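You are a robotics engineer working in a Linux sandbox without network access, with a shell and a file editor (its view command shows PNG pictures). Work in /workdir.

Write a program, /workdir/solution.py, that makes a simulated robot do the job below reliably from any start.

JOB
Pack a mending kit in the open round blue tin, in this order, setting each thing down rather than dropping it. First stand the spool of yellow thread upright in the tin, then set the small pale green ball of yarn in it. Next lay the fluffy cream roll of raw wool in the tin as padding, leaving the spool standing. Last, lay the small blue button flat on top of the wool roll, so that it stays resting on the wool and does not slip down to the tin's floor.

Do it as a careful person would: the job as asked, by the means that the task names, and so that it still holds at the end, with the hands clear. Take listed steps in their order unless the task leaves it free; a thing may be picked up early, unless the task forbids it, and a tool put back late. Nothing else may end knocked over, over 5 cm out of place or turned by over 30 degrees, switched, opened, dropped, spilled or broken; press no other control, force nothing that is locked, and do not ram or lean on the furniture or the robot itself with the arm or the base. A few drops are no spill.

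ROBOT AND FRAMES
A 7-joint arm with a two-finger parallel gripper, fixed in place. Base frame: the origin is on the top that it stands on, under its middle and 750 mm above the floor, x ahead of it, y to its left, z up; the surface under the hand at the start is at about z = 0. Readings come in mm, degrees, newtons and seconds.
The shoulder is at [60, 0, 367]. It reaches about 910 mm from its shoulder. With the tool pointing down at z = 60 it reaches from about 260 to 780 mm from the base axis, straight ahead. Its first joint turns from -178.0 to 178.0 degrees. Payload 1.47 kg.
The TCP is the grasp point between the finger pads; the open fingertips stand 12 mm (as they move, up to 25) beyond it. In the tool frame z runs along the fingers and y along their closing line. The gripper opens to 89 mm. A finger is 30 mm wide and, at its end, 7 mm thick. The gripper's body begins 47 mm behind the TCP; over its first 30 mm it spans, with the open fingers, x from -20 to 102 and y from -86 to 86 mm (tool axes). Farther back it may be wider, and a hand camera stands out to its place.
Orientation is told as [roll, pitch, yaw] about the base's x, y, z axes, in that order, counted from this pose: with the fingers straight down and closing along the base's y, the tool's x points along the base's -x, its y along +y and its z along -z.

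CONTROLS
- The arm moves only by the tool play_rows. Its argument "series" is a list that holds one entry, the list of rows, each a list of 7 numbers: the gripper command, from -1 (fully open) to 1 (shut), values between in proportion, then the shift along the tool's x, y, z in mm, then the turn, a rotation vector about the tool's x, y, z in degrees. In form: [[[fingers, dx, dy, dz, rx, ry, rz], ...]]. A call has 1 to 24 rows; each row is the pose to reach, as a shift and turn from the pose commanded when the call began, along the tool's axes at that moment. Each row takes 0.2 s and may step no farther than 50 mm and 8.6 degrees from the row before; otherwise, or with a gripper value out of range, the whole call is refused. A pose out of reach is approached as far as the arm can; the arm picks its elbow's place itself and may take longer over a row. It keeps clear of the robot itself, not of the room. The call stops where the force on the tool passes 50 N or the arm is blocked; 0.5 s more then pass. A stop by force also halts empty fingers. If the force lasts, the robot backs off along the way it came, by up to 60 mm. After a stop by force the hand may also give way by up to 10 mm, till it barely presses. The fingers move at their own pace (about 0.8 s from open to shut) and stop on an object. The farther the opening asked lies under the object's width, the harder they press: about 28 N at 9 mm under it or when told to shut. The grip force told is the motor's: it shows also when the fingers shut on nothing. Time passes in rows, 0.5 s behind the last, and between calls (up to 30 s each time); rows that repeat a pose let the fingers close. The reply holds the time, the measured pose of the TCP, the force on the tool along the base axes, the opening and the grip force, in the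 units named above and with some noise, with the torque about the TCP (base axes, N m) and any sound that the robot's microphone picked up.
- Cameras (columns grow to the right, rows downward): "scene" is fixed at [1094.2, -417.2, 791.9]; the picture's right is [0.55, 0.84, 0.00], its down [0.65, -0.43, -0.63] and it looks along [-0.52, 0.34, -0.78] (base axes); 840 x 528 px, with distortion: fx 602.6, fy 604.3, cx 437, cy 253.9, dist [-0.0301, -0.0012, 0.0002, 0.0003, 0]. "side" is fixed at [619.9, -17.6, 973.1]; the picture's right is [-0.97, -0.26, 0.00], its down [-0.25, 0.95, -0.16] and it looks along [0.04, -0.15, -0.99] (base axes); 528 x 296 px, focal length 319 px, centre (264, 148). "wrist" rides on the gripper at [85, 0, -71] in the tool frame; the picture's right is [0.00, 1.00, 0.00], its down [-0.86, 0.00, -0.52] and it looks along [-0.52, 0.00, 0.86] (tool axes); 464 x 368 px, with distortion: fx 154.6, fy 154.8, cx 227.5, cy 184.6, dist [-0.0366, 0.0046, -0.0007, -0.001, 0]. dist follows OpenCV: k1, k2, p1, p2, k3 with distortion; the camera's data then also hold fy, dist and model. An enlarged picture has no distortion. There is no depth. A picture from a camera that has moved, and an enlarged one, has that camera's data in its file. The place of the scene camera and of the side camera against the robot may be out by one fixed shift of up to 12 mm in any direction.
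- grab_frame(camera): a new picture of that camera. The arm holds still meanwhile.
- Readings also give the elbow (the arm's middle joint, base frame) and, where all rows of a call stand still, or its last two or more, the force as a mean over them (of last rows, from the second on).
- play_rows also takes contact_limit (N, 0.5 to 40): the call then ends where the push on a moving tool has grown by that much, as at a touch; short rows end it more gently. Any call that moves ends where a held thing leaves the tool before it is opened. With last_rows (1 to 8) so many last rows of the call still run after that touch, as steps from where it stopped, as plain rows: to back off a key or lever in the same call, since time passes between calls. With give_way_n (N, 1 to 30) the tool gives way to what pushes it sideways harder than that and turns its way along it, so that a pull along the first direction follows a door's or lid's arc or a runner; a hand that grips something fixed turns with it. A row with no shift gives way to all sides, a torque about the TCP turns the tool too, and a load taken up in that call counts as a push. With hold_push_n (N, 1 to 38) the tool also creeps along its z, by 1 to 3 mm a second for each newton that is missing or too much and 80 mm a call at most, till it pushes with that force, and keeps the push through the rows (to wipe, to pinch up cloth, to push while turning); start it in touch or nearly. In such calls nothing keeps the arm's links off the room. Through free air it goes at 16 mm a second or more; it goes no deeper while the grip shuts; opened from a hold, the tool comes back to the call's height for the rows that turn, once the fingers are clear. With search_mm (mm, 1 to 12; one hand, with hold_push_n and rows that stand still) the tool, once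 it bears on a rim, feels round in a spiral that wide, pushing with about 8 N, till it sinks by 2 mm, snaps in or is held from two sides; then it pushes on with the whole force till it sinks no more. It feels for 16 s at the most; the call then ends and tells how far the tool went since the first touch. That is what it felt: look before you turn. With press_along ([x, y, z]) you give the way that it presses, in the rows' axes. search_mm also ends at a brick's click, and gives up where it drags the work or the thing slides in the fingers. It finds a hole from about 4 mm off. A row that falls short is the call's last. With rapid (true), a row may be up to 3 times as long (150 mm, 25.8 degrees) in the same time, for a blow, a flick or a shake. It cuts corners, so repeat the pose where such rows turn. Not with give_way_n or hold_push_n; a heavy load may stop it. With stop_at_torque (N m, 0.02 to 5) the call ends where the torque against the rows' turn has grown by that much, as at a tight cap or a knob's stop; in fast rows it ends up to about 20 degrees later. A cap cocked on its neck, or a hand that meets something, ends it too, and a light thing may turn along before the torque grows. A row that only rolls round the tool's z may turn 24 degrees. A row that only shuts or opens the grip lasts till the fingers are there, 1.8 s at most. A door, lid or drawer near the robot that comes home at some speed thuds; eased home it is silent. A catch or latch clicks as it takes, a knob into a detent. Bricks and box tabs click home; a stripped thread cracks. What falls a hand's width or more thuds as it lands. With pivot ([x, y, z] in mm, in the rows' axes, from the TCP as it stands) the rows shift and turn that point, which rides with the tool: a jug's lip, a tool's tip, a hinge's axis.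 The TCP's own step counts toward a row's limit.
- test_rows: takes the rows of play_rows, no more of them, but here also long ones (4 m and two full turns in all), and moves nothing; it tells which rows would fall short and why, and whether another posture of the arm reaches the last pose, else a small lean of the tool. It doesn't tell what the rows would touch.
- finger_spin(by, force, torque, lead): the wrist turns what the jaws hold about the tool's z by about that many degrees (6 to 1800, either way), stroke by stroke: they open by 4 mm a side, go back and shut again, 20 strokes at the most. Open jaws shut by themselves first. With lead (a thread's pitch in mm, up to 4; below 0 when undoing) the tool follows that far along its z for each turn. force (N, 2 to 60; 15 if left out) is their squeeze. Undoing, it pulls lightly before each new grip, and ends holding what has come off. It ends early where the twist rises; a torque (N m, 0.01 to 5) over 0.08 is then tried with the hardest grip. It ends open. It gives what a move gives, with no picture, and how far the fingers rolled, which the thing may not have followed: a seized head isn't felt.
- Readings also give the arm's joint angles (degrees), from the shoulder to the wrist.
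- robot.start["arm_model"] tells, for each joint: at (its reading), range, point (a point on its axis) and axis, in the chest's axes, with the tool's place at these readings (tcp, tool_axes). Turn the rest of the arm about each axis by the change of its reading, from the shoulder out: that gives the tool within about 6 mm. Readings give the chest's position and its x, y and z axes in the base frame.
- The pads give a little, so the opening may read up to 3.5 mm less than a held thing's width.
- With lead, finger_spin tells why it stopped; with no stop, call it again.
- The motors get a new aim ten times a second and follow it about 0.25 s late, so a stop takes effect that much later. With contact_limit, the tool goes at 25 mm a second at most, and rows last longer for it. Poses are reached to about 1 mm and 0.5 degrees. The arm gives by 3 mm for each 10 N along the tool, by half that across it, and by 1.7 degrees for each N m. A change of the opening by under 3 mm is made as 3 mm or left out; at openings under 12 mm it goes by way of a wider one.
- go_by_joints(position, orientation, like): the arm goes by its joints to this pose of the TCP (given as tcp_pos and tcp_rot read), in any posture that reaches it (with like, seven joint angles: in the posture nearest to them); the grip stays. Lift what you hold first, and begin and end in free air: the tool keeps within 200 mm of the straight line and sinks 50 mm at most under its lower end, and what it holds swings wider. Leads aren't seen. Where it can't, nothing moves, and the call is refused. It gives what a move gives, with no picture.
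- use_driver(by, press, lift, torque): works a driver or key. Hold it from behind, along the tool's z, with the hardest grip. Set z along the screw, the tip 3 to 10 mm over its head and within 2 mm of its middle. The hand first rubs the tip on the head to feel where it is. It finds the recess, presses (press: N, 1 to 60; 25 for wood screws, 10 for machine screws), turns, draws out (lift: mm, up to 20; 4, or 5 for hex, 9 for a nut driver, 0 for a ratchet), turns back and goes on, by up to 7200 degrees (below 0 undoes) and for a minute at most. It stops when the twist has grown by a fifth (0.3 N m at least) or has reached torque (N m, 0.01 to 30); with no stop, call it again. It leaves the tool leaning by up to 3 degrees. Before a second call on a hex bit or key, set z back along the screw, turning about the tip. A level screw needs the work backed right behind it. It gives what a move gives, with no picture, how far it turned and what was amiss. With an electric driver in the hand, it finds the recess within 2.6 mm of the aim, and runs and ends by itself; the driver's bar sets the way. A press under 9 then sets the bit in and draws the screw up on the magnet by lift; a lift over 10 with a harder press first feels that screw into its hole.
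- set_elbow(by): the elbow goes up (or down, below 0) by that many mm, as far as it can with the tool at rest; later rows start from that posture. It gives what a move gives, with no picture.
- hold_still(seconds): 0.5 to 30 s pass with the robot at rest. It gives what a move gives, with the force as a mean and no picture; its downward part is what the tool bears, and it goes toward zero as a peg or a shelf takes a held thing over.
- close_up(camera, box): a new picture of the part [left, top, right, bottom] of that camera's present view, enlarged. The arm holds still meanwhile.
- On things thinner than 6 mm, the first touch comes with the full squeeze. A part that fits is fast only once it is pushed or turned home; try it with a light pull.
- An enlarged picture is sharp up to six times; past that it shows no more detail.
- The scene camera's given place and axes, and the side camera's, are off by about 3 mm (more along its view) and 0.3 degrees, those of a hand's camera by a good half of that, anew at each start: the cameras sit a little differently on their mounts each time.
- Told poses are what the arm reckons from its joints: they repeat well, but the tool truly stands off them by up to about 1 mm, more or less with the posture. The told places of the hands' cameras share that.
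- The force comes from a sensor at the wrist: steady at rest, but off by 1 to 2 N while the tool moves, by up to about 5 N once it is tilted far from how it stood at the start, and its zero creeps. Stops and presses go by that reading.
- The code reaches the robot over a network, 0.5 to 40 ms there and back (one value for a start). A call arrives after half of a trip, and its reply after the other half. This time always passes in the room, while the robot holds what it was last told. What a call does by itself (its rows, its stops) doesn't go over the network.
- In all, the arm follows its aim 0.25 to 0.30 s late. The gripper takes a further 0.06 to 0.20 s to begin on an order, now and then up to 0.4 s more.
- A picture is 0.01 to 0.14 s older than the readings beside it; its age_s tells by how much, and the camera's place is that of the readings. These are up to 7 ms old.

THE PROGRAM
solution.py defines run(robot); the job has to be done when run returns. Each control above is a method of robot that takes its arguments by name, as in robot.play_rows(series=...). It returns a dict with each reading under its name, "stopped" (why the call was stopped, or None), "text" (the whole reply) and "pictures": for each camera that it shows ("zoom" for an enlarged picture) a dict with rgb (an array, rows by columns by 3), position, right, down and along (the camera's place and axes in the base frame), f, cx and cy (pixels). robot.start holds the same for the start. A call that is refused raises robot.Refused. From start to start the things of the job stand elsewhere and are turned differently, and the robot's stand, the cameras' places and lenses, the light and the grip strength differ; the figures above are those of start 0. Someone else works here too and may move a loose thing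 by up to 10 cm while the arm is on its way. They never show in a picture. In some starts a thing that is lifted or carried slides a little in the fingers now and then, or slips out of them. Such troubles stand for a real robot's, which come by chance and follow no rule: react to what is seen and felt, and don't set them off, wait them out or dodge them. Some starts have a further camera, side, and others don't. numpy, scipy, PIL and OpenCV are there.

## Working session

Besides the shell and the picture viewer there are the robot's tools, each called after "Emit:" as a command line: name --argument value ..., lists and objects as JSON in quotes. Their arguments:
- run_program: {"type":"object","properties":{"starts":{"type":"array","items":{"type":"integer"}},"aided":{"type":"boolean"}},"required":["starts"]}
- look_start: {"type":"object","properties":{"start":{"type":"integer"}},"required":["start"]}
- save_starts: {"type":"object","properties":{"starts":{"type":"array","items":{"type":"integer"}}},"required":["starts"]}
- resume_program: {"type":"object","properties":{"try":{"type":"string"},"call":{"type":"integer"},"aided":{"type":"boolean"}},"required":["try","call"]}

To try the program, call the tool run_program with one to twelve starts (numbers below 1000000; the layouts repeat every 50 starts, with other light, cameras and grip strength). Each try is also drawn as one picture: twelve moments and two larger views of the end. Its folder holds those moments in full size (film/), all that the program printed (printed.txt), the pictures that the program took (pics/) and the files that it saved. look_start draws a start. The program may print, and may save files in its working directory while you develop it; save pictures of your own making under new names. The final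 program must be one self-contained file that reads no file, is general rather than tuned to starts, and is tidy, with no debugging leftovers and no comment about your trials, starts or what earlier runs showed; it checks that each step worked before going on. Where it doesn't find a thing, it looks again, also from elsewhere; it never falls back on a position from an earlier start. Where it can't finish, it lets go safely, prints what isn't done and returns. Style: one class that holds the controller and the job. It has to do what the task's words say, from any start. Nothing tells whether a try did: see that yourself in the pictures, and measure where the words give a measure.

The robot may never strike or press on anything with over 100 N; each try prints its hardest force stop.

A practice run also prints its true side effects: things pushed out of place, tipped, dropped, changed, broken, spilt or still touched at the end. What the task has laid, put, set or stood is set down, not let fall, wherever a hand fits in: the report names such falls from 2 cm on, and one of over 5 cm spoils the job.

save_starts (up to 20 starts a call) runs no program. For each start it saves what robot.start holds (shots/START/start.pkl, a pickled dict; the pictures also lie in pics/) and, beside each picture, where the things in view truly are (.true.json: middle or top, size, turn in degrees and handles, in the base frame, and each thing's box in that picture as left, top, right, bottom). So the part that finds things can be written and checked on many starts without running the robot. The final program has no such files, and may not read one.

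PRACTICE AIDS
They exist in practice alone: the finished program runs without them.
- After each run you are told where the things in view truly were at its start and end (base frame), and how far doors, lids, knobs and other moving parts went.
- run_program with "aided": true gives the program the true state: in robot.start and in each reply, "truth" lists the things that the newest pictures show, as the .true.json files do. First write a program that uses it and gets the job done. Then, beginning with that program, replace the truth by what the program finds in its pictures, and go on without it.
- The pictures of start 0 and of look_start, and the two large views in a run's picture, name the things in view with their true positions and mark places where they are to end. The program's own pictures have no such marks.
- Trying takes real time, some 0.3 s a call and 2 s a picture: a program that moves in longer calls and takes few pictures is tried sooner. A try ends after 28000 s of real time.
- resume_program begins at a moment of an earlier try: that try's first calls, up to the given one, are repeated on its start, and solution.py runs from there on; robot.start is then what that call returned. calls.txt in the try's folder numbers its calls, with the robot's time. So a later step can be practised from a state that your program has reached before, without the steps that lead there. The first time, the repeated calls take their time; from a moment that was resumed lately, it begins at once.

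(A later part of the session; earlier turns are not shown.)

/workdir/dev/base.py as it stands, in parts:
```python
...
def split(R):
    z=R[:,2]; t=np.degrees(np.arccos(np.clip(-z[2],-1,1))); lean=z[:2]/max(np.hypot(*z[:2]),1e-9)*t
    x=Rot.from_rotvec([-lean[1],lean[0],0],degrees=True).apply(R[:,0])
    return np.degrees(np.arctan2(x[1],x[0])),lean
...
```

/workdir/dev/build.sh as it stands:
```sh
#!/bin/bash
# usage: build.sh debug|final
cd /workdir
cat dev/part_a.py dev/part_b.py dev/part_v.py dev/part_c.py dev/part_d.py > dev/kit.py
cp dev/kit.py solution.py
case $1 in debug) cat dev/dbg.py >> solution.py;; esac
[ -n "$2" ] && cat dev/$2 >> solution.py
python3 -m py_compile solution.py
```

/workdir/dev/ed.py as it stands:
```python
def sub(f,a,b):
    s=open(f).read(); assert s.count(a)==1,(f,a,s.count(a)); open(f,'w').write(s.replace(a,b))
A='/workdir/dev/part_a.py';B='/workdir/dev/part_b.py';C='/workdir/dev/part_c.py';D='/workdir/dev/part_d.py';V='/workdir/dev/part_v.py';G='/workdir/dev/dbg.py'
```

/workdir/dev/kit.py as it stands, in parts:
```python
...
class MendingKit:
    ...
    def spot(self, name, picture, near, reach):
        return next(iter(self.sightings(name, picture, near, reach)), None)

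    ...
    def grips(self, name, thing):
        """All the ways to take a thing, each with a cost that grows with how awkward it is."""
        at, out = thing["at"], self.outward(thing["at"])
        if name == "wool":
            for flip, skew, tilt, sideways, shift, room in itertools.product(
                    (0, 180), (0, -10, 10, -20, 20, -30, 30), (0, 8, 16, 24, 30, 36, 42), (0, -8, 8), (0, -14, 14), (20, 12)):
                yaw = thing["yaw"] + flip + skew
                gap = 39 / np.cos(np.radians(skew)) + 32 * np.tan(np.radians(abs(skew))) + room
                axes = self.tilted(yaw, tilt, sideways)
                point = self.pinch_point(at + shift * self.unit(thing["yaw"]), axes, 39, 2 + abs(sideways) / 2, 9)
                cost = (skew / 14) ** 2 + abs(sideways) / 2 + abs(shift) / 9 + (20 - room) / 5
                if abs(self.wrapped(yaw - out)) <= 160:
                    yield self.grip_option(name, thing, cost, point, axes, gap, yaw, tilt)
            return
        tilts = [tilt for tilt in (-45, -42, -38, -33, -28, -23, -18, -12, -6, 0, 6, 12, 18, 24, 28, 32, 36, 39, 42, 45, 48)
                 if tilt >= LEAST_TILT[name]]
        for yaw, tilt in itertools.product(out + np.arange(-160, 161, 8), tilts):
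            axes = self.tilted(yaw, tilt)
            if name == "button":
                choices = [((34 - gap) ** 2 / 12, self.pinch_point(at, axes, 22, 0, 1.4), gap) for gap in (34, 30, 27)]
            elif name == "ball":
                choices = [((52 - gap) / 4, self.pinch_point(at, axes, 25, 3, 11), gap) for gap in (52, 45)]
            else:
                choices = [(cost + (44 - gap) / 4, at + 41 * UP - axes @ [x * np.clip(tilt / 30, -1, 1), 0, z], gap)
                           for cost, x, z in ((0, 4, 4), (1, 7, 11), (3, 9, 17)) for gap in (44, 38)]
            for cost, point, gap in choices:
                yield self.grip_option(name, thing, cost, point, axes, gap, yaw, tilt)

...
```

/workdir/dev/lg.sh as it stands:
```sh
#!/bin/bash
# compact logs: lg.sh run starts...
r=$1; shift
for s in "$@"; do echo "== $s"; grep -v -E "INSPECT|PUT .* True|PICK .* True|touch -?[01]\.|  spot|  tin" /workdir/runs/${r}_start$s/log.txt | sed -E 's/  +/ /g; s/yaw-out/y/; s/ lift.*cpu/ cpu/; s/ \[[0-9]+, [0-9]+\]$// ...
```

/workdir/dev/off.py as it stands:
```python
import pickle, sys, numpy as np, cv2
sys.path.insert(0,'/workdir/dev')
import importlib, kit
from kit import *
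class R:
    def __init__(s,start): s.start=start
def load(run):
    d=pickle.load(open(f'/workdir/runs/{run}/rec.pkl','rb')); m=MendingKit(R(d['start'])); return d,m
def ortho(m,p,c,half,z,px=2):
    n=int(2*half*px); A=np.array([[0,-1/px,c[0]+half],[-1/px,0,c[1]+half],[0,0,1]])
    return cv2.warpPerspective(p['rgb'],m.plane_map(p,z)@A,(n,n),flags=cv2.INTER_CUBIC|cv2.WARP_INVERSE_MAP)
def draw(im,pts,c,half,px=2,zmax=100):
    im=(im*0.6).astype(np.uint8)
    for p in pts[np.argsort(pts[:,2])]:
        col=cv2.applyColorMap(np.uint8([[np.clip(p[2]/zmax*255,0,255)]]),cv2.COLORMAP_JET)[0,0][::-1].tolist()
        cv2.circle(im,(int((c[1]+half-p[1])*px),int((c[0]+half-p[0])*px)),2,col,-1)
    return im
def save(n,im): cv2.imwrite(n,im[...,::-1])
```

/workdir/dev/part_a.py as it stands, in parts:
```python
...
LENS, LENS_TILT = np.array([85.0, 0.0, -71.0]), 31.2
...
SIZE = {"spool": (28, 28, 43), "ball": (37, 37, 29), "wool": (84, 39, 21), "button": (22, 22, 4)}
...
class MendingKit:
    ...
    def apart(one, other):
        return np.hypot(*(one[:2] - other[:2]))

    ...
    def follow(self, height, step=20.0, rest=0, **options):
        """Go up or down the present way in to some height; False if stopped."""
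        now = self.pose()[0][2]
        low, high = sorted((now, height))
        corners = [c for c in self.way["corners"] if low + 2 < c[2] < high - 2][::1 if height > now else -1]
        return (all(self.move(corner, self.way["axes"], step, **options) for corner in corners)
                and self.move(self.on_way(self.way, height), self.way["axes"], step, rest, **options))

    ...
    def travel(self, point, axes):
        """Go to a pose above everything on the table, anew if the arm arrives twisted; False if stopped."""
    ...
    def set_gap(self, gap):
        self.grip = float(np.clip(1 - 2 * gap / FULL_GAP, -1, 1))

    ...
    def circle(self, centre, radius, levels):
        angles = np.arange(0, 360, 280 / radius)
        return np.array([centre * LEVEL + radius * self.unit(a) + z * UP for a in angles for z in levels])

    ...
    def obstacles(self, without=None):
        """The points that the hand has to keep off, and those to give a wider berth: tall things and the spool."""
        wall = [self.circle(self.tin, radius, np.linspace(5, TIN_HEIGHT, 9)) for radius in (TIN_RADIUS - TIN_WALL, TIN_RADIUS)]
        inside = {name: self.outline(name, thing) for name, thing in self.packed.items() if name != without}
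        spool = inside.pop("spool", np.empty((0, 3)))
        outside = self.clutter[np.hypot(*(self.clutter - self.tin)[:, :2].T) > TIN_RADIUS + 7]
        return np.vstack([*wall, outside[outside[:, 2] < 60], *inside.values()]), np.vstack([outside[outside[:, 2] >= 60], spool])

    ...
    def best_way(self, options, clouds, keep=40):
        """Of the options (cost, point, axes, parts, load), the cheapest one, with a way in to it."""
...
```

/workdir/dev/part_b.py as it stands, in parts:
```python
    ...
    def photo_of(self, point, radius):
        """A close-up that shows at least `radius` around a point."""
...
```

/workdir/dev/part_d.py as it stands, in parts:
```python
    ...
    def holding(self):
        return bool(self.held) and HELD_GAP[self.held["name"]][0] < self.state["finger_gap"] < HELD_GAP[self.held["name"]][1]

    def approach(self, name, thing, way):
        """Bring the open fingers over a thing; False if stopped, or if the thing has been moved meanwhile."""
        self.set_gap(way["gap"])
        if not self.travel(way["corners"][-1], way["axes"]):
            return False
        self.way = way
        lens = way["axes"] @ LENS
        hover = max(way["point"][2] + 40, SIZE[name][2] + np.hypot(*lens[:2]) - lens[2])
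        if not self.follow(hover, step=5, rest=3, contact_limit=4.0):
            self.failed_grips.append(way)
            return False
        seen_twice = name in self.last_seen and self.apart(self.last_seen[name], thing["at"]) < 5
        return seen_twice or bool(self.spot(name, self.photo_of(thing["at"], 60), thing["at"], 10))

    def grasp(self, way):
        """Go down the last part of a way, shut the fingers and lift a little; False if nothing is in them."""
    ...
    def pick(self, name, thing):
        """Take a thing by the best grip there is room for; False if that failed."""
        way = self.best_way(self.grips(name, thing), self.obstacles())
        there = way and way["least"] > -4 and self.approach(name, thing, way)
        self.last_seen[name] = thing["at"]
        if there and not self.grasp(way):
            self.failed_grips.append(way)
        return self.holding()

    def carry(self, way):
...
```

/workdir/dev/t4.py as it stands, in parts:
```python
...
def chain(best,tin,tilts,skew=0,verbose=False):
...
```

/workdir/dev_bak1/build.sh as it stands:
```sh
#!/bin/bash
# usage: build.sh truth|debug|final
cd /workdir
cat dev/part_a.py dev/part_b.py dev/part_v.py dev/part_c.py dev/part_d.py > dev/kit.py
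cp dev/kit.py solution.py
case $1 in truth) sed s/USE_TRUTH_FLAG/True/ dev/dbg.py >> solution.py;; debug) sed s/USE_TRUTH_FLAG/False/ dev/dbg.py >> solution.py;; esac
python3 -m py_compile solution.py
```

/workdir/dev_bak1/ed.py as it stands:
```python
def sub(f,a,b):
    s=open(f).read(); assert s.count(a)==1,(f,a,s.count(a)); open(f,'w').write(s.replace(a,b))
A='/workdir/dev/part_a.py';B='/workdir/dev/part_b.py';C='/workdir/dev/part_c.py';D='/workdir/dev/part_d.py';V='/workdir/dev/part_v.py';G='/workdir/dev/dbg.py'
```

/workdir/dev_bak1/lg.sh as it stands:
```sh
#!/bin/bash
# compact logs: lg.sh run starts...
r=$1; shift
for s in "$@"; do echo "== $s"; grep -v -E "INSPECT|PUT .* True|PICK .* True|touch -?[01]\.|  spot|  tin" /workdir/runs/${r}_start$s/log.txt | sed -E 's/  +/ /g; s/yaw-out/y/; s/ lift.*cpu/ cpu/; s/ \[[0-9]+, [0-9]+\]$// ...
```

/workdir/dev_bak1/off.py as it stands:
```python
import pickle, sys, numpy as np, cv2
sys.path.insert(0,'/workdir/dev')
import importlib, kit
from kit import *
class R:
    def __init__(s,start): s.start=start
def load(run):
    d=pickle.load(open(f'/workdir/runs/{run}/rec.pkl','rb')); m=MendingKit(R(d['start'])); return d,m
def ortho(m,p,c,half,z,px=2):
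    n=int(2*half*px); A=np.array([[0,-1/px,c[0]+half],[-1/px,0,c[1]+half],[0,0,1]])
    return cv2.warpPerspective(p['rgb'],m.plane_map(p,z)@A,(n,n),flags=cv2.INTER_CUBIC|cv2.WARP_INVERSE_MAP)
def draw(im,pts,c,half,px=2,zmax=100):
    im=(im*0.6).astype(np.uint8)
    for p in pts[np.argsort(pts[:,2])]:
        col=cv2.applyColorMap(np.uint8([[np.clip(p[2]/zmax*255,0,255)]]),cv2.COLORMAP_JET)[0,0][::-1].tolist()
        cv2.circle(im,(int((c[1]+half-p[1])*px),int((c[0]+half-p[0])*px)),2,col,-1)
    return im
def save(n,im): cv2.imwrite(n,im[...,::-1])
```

```bash
cd /workdir; N=30 dev/lg.sh 022 29 38 11 52; cd dev; cat > y1.py <<'E'
from off import *
ims=[]
for run in sys.argv[1:]:
    d,m=load(run); row=[]
    for _,name,thing,idx,cl,tall in d['calls'][:4]:
        c=thing['at']; half=200; px=0.9
        bg=ortho(m,d['pics'][idx+6],c,half,0,px)
        im=draw(bg,cl,c,half,px,zmax=230)
        from scipy.spatial import KDTree
        new=tall[KDTree(cl).query(tall)[0]<0.01]
        for p in new: cv2.circle(im,(int((c[1]+half-p[1])*px),int((c[0]+half-p[0])*px)),1,(255,255,255),-1)
        cv2.circle(im,(int(half*px),)*2,6,(255,0,255),2); row.append(im); print(run,name,len(cl),len(tall),len(new))
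    ims.append(np.hstack(row))
save('m1.png',np.vstack(ims))
E
python3 y1.py 022_start29 022_start38 022_start11
```

```text
== 29
21.2 lens error [-1.1 0.3]
37.6 way spool y -8 lean 18 gap 44 cost 0.7 total 1.0 least 7.8 spare 11 [665.9 483.4 44.1] cpu 1.4
113.7 way ball y 72 lean 0 gap 52 cost 0.4 total 9.5 least 1.6 spare 15 [323.2 651.4 27.9] cpu 4.9
213.1 way wool y 0 lean 0 gap 49 cost 2.5 total 2.7 least 7.9 spare 84 [497.6 457.2 30. ] cpu 12.2
== 38
27.4 lens error [ 0.4 -1.7]
118.5 way ball y -112 lean 6 gap 52 cost 0.7 total 9.7 least 1.7 spare 25 [324.5 649.3 29.3] cpu 4.5
220.9 way wool y 1 lean 30 gap 49 cost 3.6 total 12.0 least 3.2 spare 174 [508.7 451.4 34.3] cpu 10.8
285.0 MOVED button [651, 208, 2] [668, 139, 2] 0 tcp [652.8, 206.9, 29.4]
290.1 PICK button False gap 0.0 ([668, 139, 2], 134, 0)
330.8 way button y -0 lean 0 gap 32 cost 0.0 total 0.4 least 7.5 spare 77 [514.3 454.3 50. ] cpu 0.4
== 11
20.9 lens error [0.9 1.8]
36.9 way spool y -8 lean 36 gap 44 cost 2.7 total 3.7 least 14.0 spare 36 [698.5 470.3 41.9] cpu 2.1
49.1 MOVED spool [704, 473, 22] [738, 384, 22] 0 tcp [664.4, 480.3, 92.1]
51.8 PICK spool False gap 44.1 ([738, 384, 22], 64, 0)
89.0 way spool y 85 lean 32 gap 38 cost 0.5 total 1.1 least 7.4 spare 118 [429.4 462.7 46.3] cpu 1.2
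140.5 way ball y -112 lean 0 gap 52 cost 0.6 total 7.8 least 2.4 spare 16 [322. 650.8 27.9] cpu 4.9
238.5 way wool y 0 lean 0 gap 49 cost 2.3 total 2.5 least 7.8 spare 85 [497.8 455.9 30. ] cpu 11.2
== 52
27.2 lens error [-1. -0.3]
42.7 way spool y -8 lean 32 gap 44 cost 2.2 total 2.3 least 7.9 spare 10 [713.6 482.7 42.3] cpu 1.3
63.1 way spool y 85 lean 32 gap 38 cost 0.5 total 1.2 least 7.3 spare 83 [481.5 465.6 46.3] cpu 1.0
117.5 way ball y 64 lean 32 gap 45 cost 4.2 total 8.2 least 4.1 spare 35 [376.8 646.7 32. ] cpu 3.9
221.6 way wool y -15 lean 24 gap 51 cost 3.2 total 3.7 least 11.1 spare 132 [544.2 454.2 34. ] cpu 6.8
Still running in the background as job /tmp/bash_jobs.1000/31193eecf05f (pid 5287).
```

View /workdir/dev/m1.png

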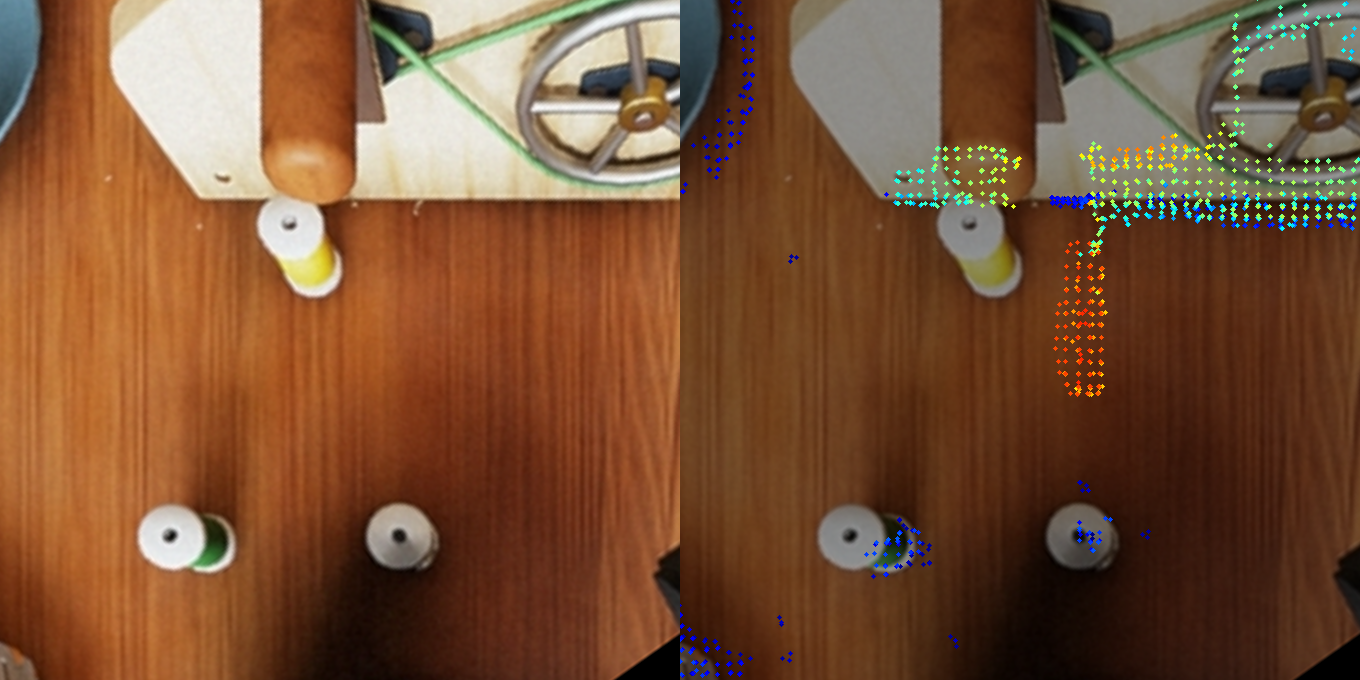

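```bash
J=/tmp/bash_jobs.1000/31193eecf05f; tail -5 $J/stdout; cat $J/stderr; ps aux --sort=-%cpu | head -5 | cut -c1-200; ls -la /workdir/runs/022_start29/
```

```text
27.2 lens error [-1. -0.3]
42.7 way spool y -8 lean 32 gap 44 cost 2.2 total 2.3 least 7.9 spare 10 [713.6 482.7 42.3] cpu 1.3
63.1 way spool y 85 lean 32 gap 38 cost 0.5 total 1.2 least 7.3 spare 83 [481.5 465.6 46.3] cpu 1.0
117.5 way ball y 64 lean 32 gap 45 cost 4.2 total 8.2 least 4.1 spare 35 [376.8 646.7 32. ] cpu 3.9
221.6 way wool y -15 lean 24 gap 51 cost 3.2 total 3.7 least 11.1 spare 132 [544.2 454.2 34. ] cpu 6.8
USER       PID %CPU %MEM    VSZ   RSS TTY      STAT START   TIME COMMAND
root         1  0.4  0.2  62660 11944 ?        S<Ll 13:24   0:48 /process_api --firecracker-init --addr 0.0.0.0:2024 --max-ws-buffer-size 32768 --block-local-connections --log-vsock-port 5002 --contro
root      3631  0.3  0.0      0     0 ?        I    15:14   0:14 [kdamond.0]
total 32856
drwxr-xr-x  4 agent agent     4096 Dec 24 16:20 .
drwxr-xr-x 71 agent agent     4096 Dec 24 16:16 ..
-rw-r--r--  1 agent agent     3505 Jan  1  1970 calls.txt
drwxr-xr-x  2 agent agent     4096 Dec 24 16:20 film
-rw-r--r--  1 agent agent  2021570 Jan  1  1970 film.png
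-rw-r--r--  1 agent agent     8042 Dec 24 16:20 joints.txt
-rw-r--r--  1 agent agent     4931 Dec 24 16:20 log.txt
drwxr-xr-x  2 agent agent     4096 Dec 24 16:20 pics
-rw-r--r--  1 agent agent        0 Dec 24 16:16 printed.txt
-rw-r--r--  1 agent agent 31523079 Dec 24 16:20 rec.pkl
-rw-r--r--  1 agent agent    53710 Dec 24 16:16 solution.py
```

```bash
kill -- -$(cat /tmp/bash_jobs.1000/31193eecf05f/pid); cd /workdir/dev; sed -i '1i import faulthandler; faulthandler.dump_traceback_later(25,exit=True)' y1.py; timeout 60 python3 -u y1.py 022_start29 022_start38 022_start11
```

```text
Timeout (0:00:25)!
Thread 0x00007fa3fd35f780 (most recent call first):
  File "/workdir/dev/off.py", line 15 in draw
  File "/workdir/dev/y1.py", line 9 in <module>
```

```bash
cd /workdir/dev; python3 - <<'E'
from ed import *
sub('off.py',"        col=cv2.applyColorMap(np.uint8([[np.clip(p[2]/zmax*255,0,255)]]),cv2.COLORMAP_JET)[0,0][::-1].tolist()","        col=LUT[int(np.clip(p[2]/zmax*255,0,255))]")
sub('off.py',"class R:","LUT=cv2.applyColorMap(np.arange(256,dtype=np.uint8)[None],cv2.COLORMAP_JET)[0][:,::-1].tolist()\nclass R:")
E
time timeout 60 python3 -u y1.py 022_start29 022_start38 022_start11
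```

```text
022_start29 spool 4363 1136 529
022_start29 ball 6351 0 0
022_start29 wool 2882 1160 730
022_start29 button 3629 1068 698
022_start38 spool 3587 1112 579
022_start38 ball 5681 0 0
022_start38 wool 2886 1188 557
022_start38 button 2301 900 792
022_start11 spool 3274 1280 504
022_start11 spool 3380 1379 468
022_start11 ball 6448 3 2
022_start11 wool 2249 697 625
real	0m1.543s
user	0m1.508s
sys	0m0.249s
```

View /workdir/dev/m1.png

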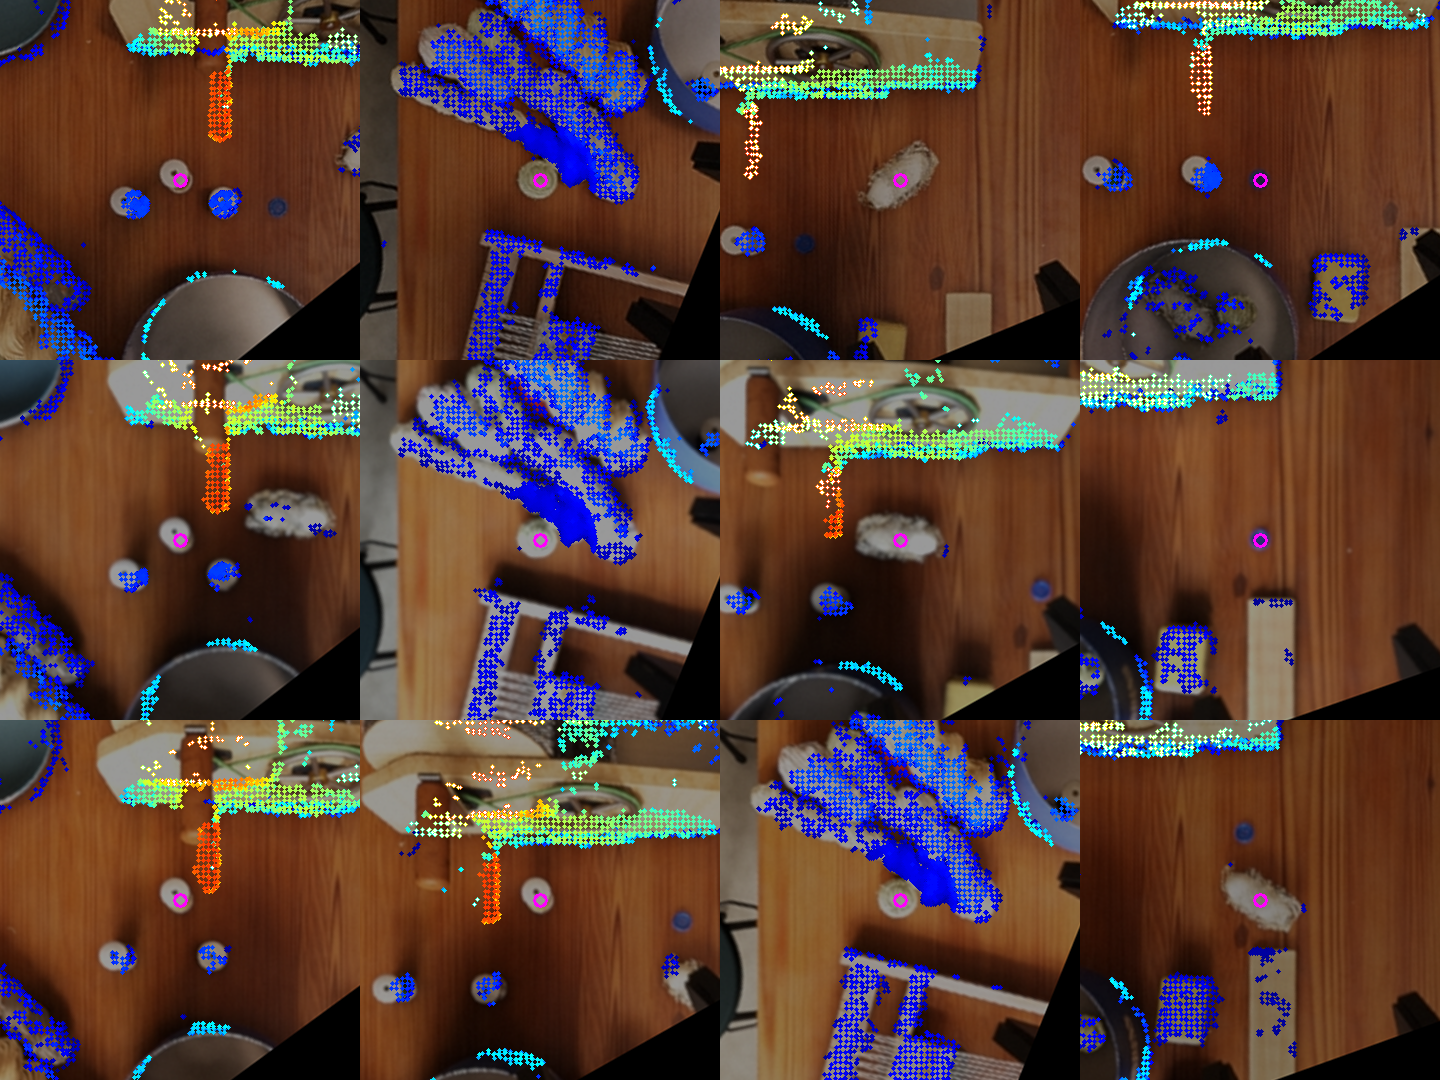

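```bash
cd /workdir/dev; cat t4.py; cat > y2.py <<'E'
import glob,json,numpy as np
for s in range(40):
    T={}
    for f in glob.glob(f'/workdir/shots/{s}/**/*.true.json',recursive=True):
        j=json.load(open(f)); j=j if isinstance(j,list) else j.get('things',j)
        for t in j: T.setdefault(t['name'],[]).append(t)
    if 'bobbin tin' not in T: continue
    tin=T['bobbin tin'][0]; c=np.array(tin['centre'][:2]); a=np.radians(tin['yaw']); R=np.array([[np.cos(a),np.sin(a)],[-np.sin(a),np.cos(a)]])
    sp=[t for t in T['thread spool'] if min(np.hypot(*(R@(np.array(t['centre'][:2])-c)-q)) for q in ((170,5),(170,105)))>3]
    r=lambda t:round(np.hypot(t['centre'][0]-60,t['centre'][1]))
    print(s,c,tin['yaw'],'spool',sp[0]['centre'][:2] if sp else None,r(sp[0]) if sp else None,'wool',*[ (T[n][0]['centre'][:2],r(T[n][0])) if n in T else None for n in ('roll of raw wool','button')])
E
python3 y2.py | sed -E 's/\.0//g'
```

```text
from off import *
import kit,sys,time,itertools
st=pickle.load(open('/workdir/shots/1/start.pkl','rb'))
def chain(best,tin,tilts,skew=0,verbose=False):
    kit.BEST_SPOT.update(best); m=MendingKit(R(st)); m.tin=np.array(tin,float); res=[]
    for name,tilt in zip(STEPS,tilts):
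        key=(str(best),tuple(tin),tuple(tilts[:len(res)+1]),skew if len(res)>1 else 0)
        if key not in cache:
            th=dict(at=np.array([500.,0,0]),yaw=-skew if name=='wool' else 0,lying=False); axes=m.tilted(0,tilt)
            pt={'spool':th['at']+41*UP-axes@[7*np.clip(tilt/30,-1,1),0,11],'ball':m.pinch_point(th['at'],axes,25,3,11),'wool':m.pinch_point(th['at'],axes,39,2,9),'button':m.pinch_point(th['at'],axes,22,0,1.4)}[name]
            m.held=m.grip_option(name,th,0,pt,axes,40,0,tilt); m.state=dict(st,finger_gap={'spool':27.6,'ball':24,'wool':46 if skew else 39,'button':22}[name])
            w=m.best_way(m.places(),m.obstacles('wool' if name=='button' else None),keep=15)
            cache[key]=(w['spot'],w['yaw'],w['least'],w["total"],round(m.clearance(w["point"],w["axes"],w["parts"],m.obstacles()[1]))) if w else None
        c=cache[key]
        if c is None: res.append(None); break
        m.packed[name]=dict(at=c[0],yaw=c[1],lying=False); o=m.outward(m.tin); q=c[0]-m.tin
        res.append((round(q@m.unit(o)),round(q@m.unit(o+90)),round(c[2]),c[4]))
    return res
cache={}
best=eval(sys.argv[1])
for tilts,skew in [((28,0,0,0),0),((28,0,42,-33),20),((-42,0,42,45),0),((-45,18,42,-33),20),((48,32,16,-33),0),((0,0,42,32),20),((0,24,0,-33),0)]:
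    t=time.time(); print(tilts,skew,chain(best,(470,430,0),tilts,skew),round(time.time()-t),flush=True)
0 [672. -63.] -45 spool [876, -224] 846 wool ([741, -359], 770) ([825, -149], 779)
1 [470. 430.] 0 spool [717, 469] 807 wool ([666, 320], 685) ([674, 163], 635)
2 [520. 430.] 0 spool [718, 485] 817 wool ([755, 369], 787) ([691, 207], 664)
3 [470. 430.] 0 spool [716, 471] 808 wool ([719, 240], 701) ([671, 171], 634)
4 [520. 430.] 0 spool [752, 482] 843 wool ([750, 184], 714) ([640, 274], 641)
5 [470. 430.] 0 spool [692, 485] 797 wool ([714, 395], 764) ([629, 159], 591)
6 [420. 430.] 0 spool [663, 487] 775 wool ([598, 300], 616) ([679, 426], 751)
7 [470. 430.] 0 spool [706, 473] 801 wool ([724, 353], 752) ([616, 198], 590)
8 [420. 430.] 0 spool [657, 457] 752 wool ([654, 172], 618) ([417, 251], 436)
9 [420. 430.] 0 spool [665, 487] 777 wool ([590, 152], 551) ([590, 339], 629)
10 [470. 430.] 0 spool [722, 472] 813 wool ([657, 319], 677) ([457, 298], 496)
11 [470. 430.] 0 spool [704, 473] 799 wool ([640, 211], 617) ([714, 227], 692)
12 [420. 430.] 0 spool [670, 469] 769 wool ([567, 318], 598) ([671, 262], 665)
13 [420. 430.] 0 spool [618, 485] 739 wool ([659, 243], 646) ([672, 448], 758)
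14 [420. 430.] 0 spool [632, 484] 749 wool ([643, 355], 683) ([659, 274], 659)
15 [470. 430.] 0 spool [709, 467] 800 wool ([676, 344], 706) ([608, 477], 727)
16 [420. 430.] 0 spool [658, 459] 754 wool ([631, 354], 672) ([628, 272], 630)
17 [470. 430.] 0 spool [705, 476] 802 wool ([726, 380], 767) ([674, 238], 659)
18 [470. 430.] 0 spool [668, 485] 778 wool ([657, 271], 656) ([634, 179], 601)
19 [470. 430.] 0 spool [668, 485] 778 wool ([676, 347], 707) ([705, 286], 706)
20 [520. 430.] 0 spool [754, 473] 840 wool ([756, 383], 794) ([694, 152], 652)
21 [470. 430.] 0 spool [668, 485] 778 wool ([716, 256], 704) ([616, 229], 601)
22 [420. 430.] 0 spool [667, 453] 757 wool ([661, 361], 701) ([609, 163], 573)
23 [470. 430.] 0 spool [668, 485] 778 wool ([719, 376], 759) ([715, 477], 810)
24 [470. 430.] 0 spool [700, 479] 799 wool ([697, 359], 731) ([689, 174], 653)
25 [520. 430.] 0 spool [746, 479] 837 wool ([772, 217], 744) ([694, 482], 796)
26 [470. 430.] 0 spool [668, 485] 778 wool ([678, 212], 653) ([648, 289], 655)
27 [420. 430.] 0 spool [618, 485] 739 wool ([648, 270], 647) ([679, 380], 726)
28 [520. 430.] 0 spool [735, 467] 821 wool ([736, 300], 740) ([765, 208], 735)
29 [470. 430.] 0 spool [668, 485] 778 wool ([707, 272], 702) ([638, 376], 690)
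30 [470. 430.] 0 spool [706, 457] 791 wool ([685, 166], 647) ([613, 278], 619)
31 [520. 430.] 0 spool [762, 463] 841 wool ([764, 178], 726) ([694, 396], 748)
32 [470. 430.] 0 spool [711, 488] 814 wool ([698, 374], 740) ([573, 293], 591)
33 [520. 430.] 0 spool [773, 454] 845 wool ([706, 188], 673) ([760, 384], 798)
34 [420. 430.] 0 spool [652, 477] 760 wool ([671, 219], 649) ([675, 299], 684)
35 [520. 430.] 0 spool [756, 472] 841 wool ([715, 260], 705) ([734, 170], 695)
36 [420. 430.] 0 spool [678, 460] 770 wool ([678, 393], 732) ([413, 288], 456)
37 [470. 430.] 0 spool [713, 474] 807 wool ([694, 168], 656) ([597, 458], 706)
38 [470. 430.] 0 spool [682, 484] 788 wool ([707, 362], 741) ([651, 208], 627)
39 [520. 430.] 0 spool [757, 483] 848 wool ([702, 336], 725) ([663, 243], 650)
```

```bash
cd /workdir/dev; cat > y3.py <<'E'
from off import *
import itertools,time
from multiprocessing import Pool
cv2.setNumThreads(1)
cl=[]
for run,k in (('022_start38',0),('022_start11',0)):
    d,m=load(run); cl.append(d['calls'][k][4]-[470,430,0])
d,m=load('022_start52'); cl.append(d['calls'][0][4]-[520,430,0])
cl=np.vstack(cl); cl=cl[cl[:,0]>120]
_,i=np.unique(cl//[6,6,12],axis=0,return_index=True); cl=cl[i]
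cl=cl[~((cl[:,1]<-20)&(cl[:,0]<310)&(cl[:,2]<30))]
def one(a):
    tx,r,y=a
    m.tin=np.array([tx,430.,0]); at=np.array([60+np.sqrt(r*r-(430+y)**2),430+y,0]); c=cl+m.tin
    low=c[(c[:,2]<45)]
    if at[0]-tx>318 and y<125 or np.hypot(*(low-at)[:,:2].T).min()<17: return '   .    '
    m.clutter=c; m.state=d['start']
    w=m.best_way(m.grips('spool',dict(at=at,yaw=0,lying=False)),m.obstacles())
    return '   X    ' if not w else '%3d/%-4d'%(round(w['least']),w['tilt'])
if __name__=='__main__':
    ys=list(range(-70,151,20)); rs=(840,850,858,864,870)
    with Pool(2) as p:
        for tx in (470,520):
            print(tx,''.join('%5d   '%y for y in ys))
            for r in rs: print(r,''.join(p.map(one,[(tx,r,y) for y in ys])),flush=True)
E
export OMP_NUM_THREADS=1; time timeout 500 python3 y3.py
```

```text
470   -70     -50     -30     -10      10      30      50      70      90     110     130     150   
840    .       .       .     -1/48    2/-45  -2/-45   6/-45  15/48   16/42   12/39   12/39    9/39  
850    .       .       .       .     -5/-45  -6/-45   4/45   11/48    9/48   10/48    9/48   10/48  
858    .       .       .       .       .       .     -5/48    5/48   16/48   12/48   13/48   13/48  
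864    .       .       .       .       .       .       X       X       X       X       X       X    
870    .       .       .       .       .       .       X       X       X       X       X       X    
520   -70     -50     -30     -10      10      30      50      70      90     110     130     150   
840   8/39    8/39    7/45   10/-42  14/-45  11/-45  17/39    7/39   -3/39     .       .      4/39  
850   4/48   12/42   13/42   12/-45  17/-45  10/-45  14/45   10/45   -2/45     .       .      0/45  
858    .      7/48   10/48    5/48  -10/48  -11/48    9/48    9/48    6/48   -3/45    6/42   -3/45  
864    .       .       X       X       X       X       X       X       X       X       X       X    
870    .       .       X       X       X       X       X       X       X       X       X       X    
real	1m2.078s
user	1m51.788s
sys	0m0.364s
```

```bash
cd /workdir/dev; export OMP_NUM_THREADS=1; python3 - <<'E'
from ed import *
sub(C,"36, 39, 42, 45, 48)","36, 39, 42, 45, 48, 51, 54)")
sub(C,"((0, 4, 4), (1, 7, 11), (3, 9, 17))","((0, 4, 4), (1, 7, 11), (3, 9, 17), (12, 11, 19.5), (30, 12.5, 22))")
E
./build.sh debug; sed -i 's/rs=(840,850,858,864,870)/rs=(850,858,862,866,870)/' y3.py; time timeout 500 python3 y3.py; cat > y4.py <<'E'
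import sys; sys.argv=['','{}']
src=open('t4.py').read().split("for tilts,skew in")[0]; exec(src)
for tx in (420,520):
  for t in (48,51,54,57): print(tx,t,chain({},(tx,430,0),(t,)),flush=True)
E
python3 y4.py
```

```text
470   -70     -50     -30     -10      10      30      50      70      90     110     130     150   
850    .       .       .       .     -1/54   -6/-45   4/45   11/54    9/48   10/48    9/48   10/48  
858    .       .       .       .       .       .      1/51   11/54    8/54   12/48   13/48   13/48  
862    .       .       .       .       .       .      2/51    4/54    8/54    8/51   12/48   12/48  
866    .       .       .       .       .       .     -6/54    5/54    8/54    8/51   12/48   12/48  
870    .       .       .       .       .       .     -9/54   -7/51    4/51    8/51   13/48    9/51  
520   -70     -50     -30     -10      10      30      50      70      90     110     130     150   
850   4/51   12/42   13/42    7/54   17/-45  10/-45  14/45   10/45   -2/45     .       .      0/45  
858    .      7/51   10/48    8/54   14/-45   8/-45   9/48    9/48    6/51   -3/45    6/42   -3/45  
862    .       .      8/51    9/54   -2/54   -2/54    6/54   12/48    6/54   -2/48    6/42   -2/45  
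866    .       .      7/51   11/54   -2/54  -10/54    8/54   14/48    6/51   -2/48   -1/48   -5/48  
870    .       .      5/51   13/54   -3/54  -12/48    4/51   13/48    8/51   -2/48   -2/48   -4/48  
420 48 [(-5, 58, 6, 20)]
420 51 [(4, 66, 5, 20)]
420 54 [(4, 66, 4, 20)]
420 57 [(4, 66, 4, 20)]
520 48 [(-5, 58, 6, 20)]
520 51 [(3, 67, 5, 20)]
520 54 [(3, 67, 4, 20)]
520 57 [(3, 67, 4, 20)]
real	2m6.967s
user	3m46.125s
sys	0m0.286s
```

```bash
cd /workdir/dev; python3 - <<'E'
from ed import *
sub(D,'''    def approach(self, name, thing, way):
        """Bring the open fingers over a thing; False if stopped, or if the thing has been moved meanwhile."""
        self.set_gap(way["gap"])
        if not self.travel(way["corners"][-1], way["axes"]):
            return False
        self.way = way
        lens = way["axes"] @ LENS
        hover = max(way["point"][2] + 40, SIZE[name][2] + np.hypot(*lens[:2]) - lens[2])
        if not self.follow(hover, step=5, rest=3, contact_limit=4.0):
            self.failed_grips.append(way)
            return False
        seen_twice = name in self.last_seen and self.apart(self.last_seen[name], thing["at"]) < 5
        return seen_twice or bool(self.spot(name, self.photo_of(thing["at"], 60), thing["at"], 10))
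''','''    def approach(self, way):
        """Bring the open fingers down a way in, as far as the camera still sees the thing; False if stopped."""
        self.set_gap(way["gap"])
        if not self.travel(way["corners"][-1], way["axes"]):
            return False
        self.way = way
        lens = way["axes"] @ LENS
        hover = max(way["point"][2] + 40, SIZE[way["name"]][2] + np.hypot(*lens[:2]) - lens[2])
        return self.follow(hover, step=5, rest=3, contact_limit=4.0)
''')
sub(D,'''        """Take a thing by the best grip there is room for; False if that failed."""
        way = self.best_way(self.grips(name, thing), self.obstacles())
        there = way and way["least"] > -4 and self.approach(name, thing, way)
        self.last_seen[name] = thing["at"]
        if there and not self.grasp(way):
            self.failed_grips.append(way)
        return self.holding()
''','''        """Take a thing by the best grip there is room for; False if that failed or the thing has been moved."""
        seen_twice = name in self.last_seen and self.apart(self.last_seen[name], thing["at"]) < 5
        self.last_seen[name] = thing["at"]
        way = self.best_way(self.grips(name, thing), self.obstacles())
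        if not way and seen_twice:
            raise RuntimeError(f"the {name} is out of reach")
        if not way or way["least"] < -4:
            return False
        arrived = self.approach(way)
        if arrived and not (seen_twice or self.spot(name, self.photo_of(thing["at"], 60), thing["at"], 10)):
            return False
        if not (arrived and self.grasp(way)):
            self.failed_grips.append(way)
        return self.holding()
''')
E
./build.sh debug
```

```text
(no output)
```

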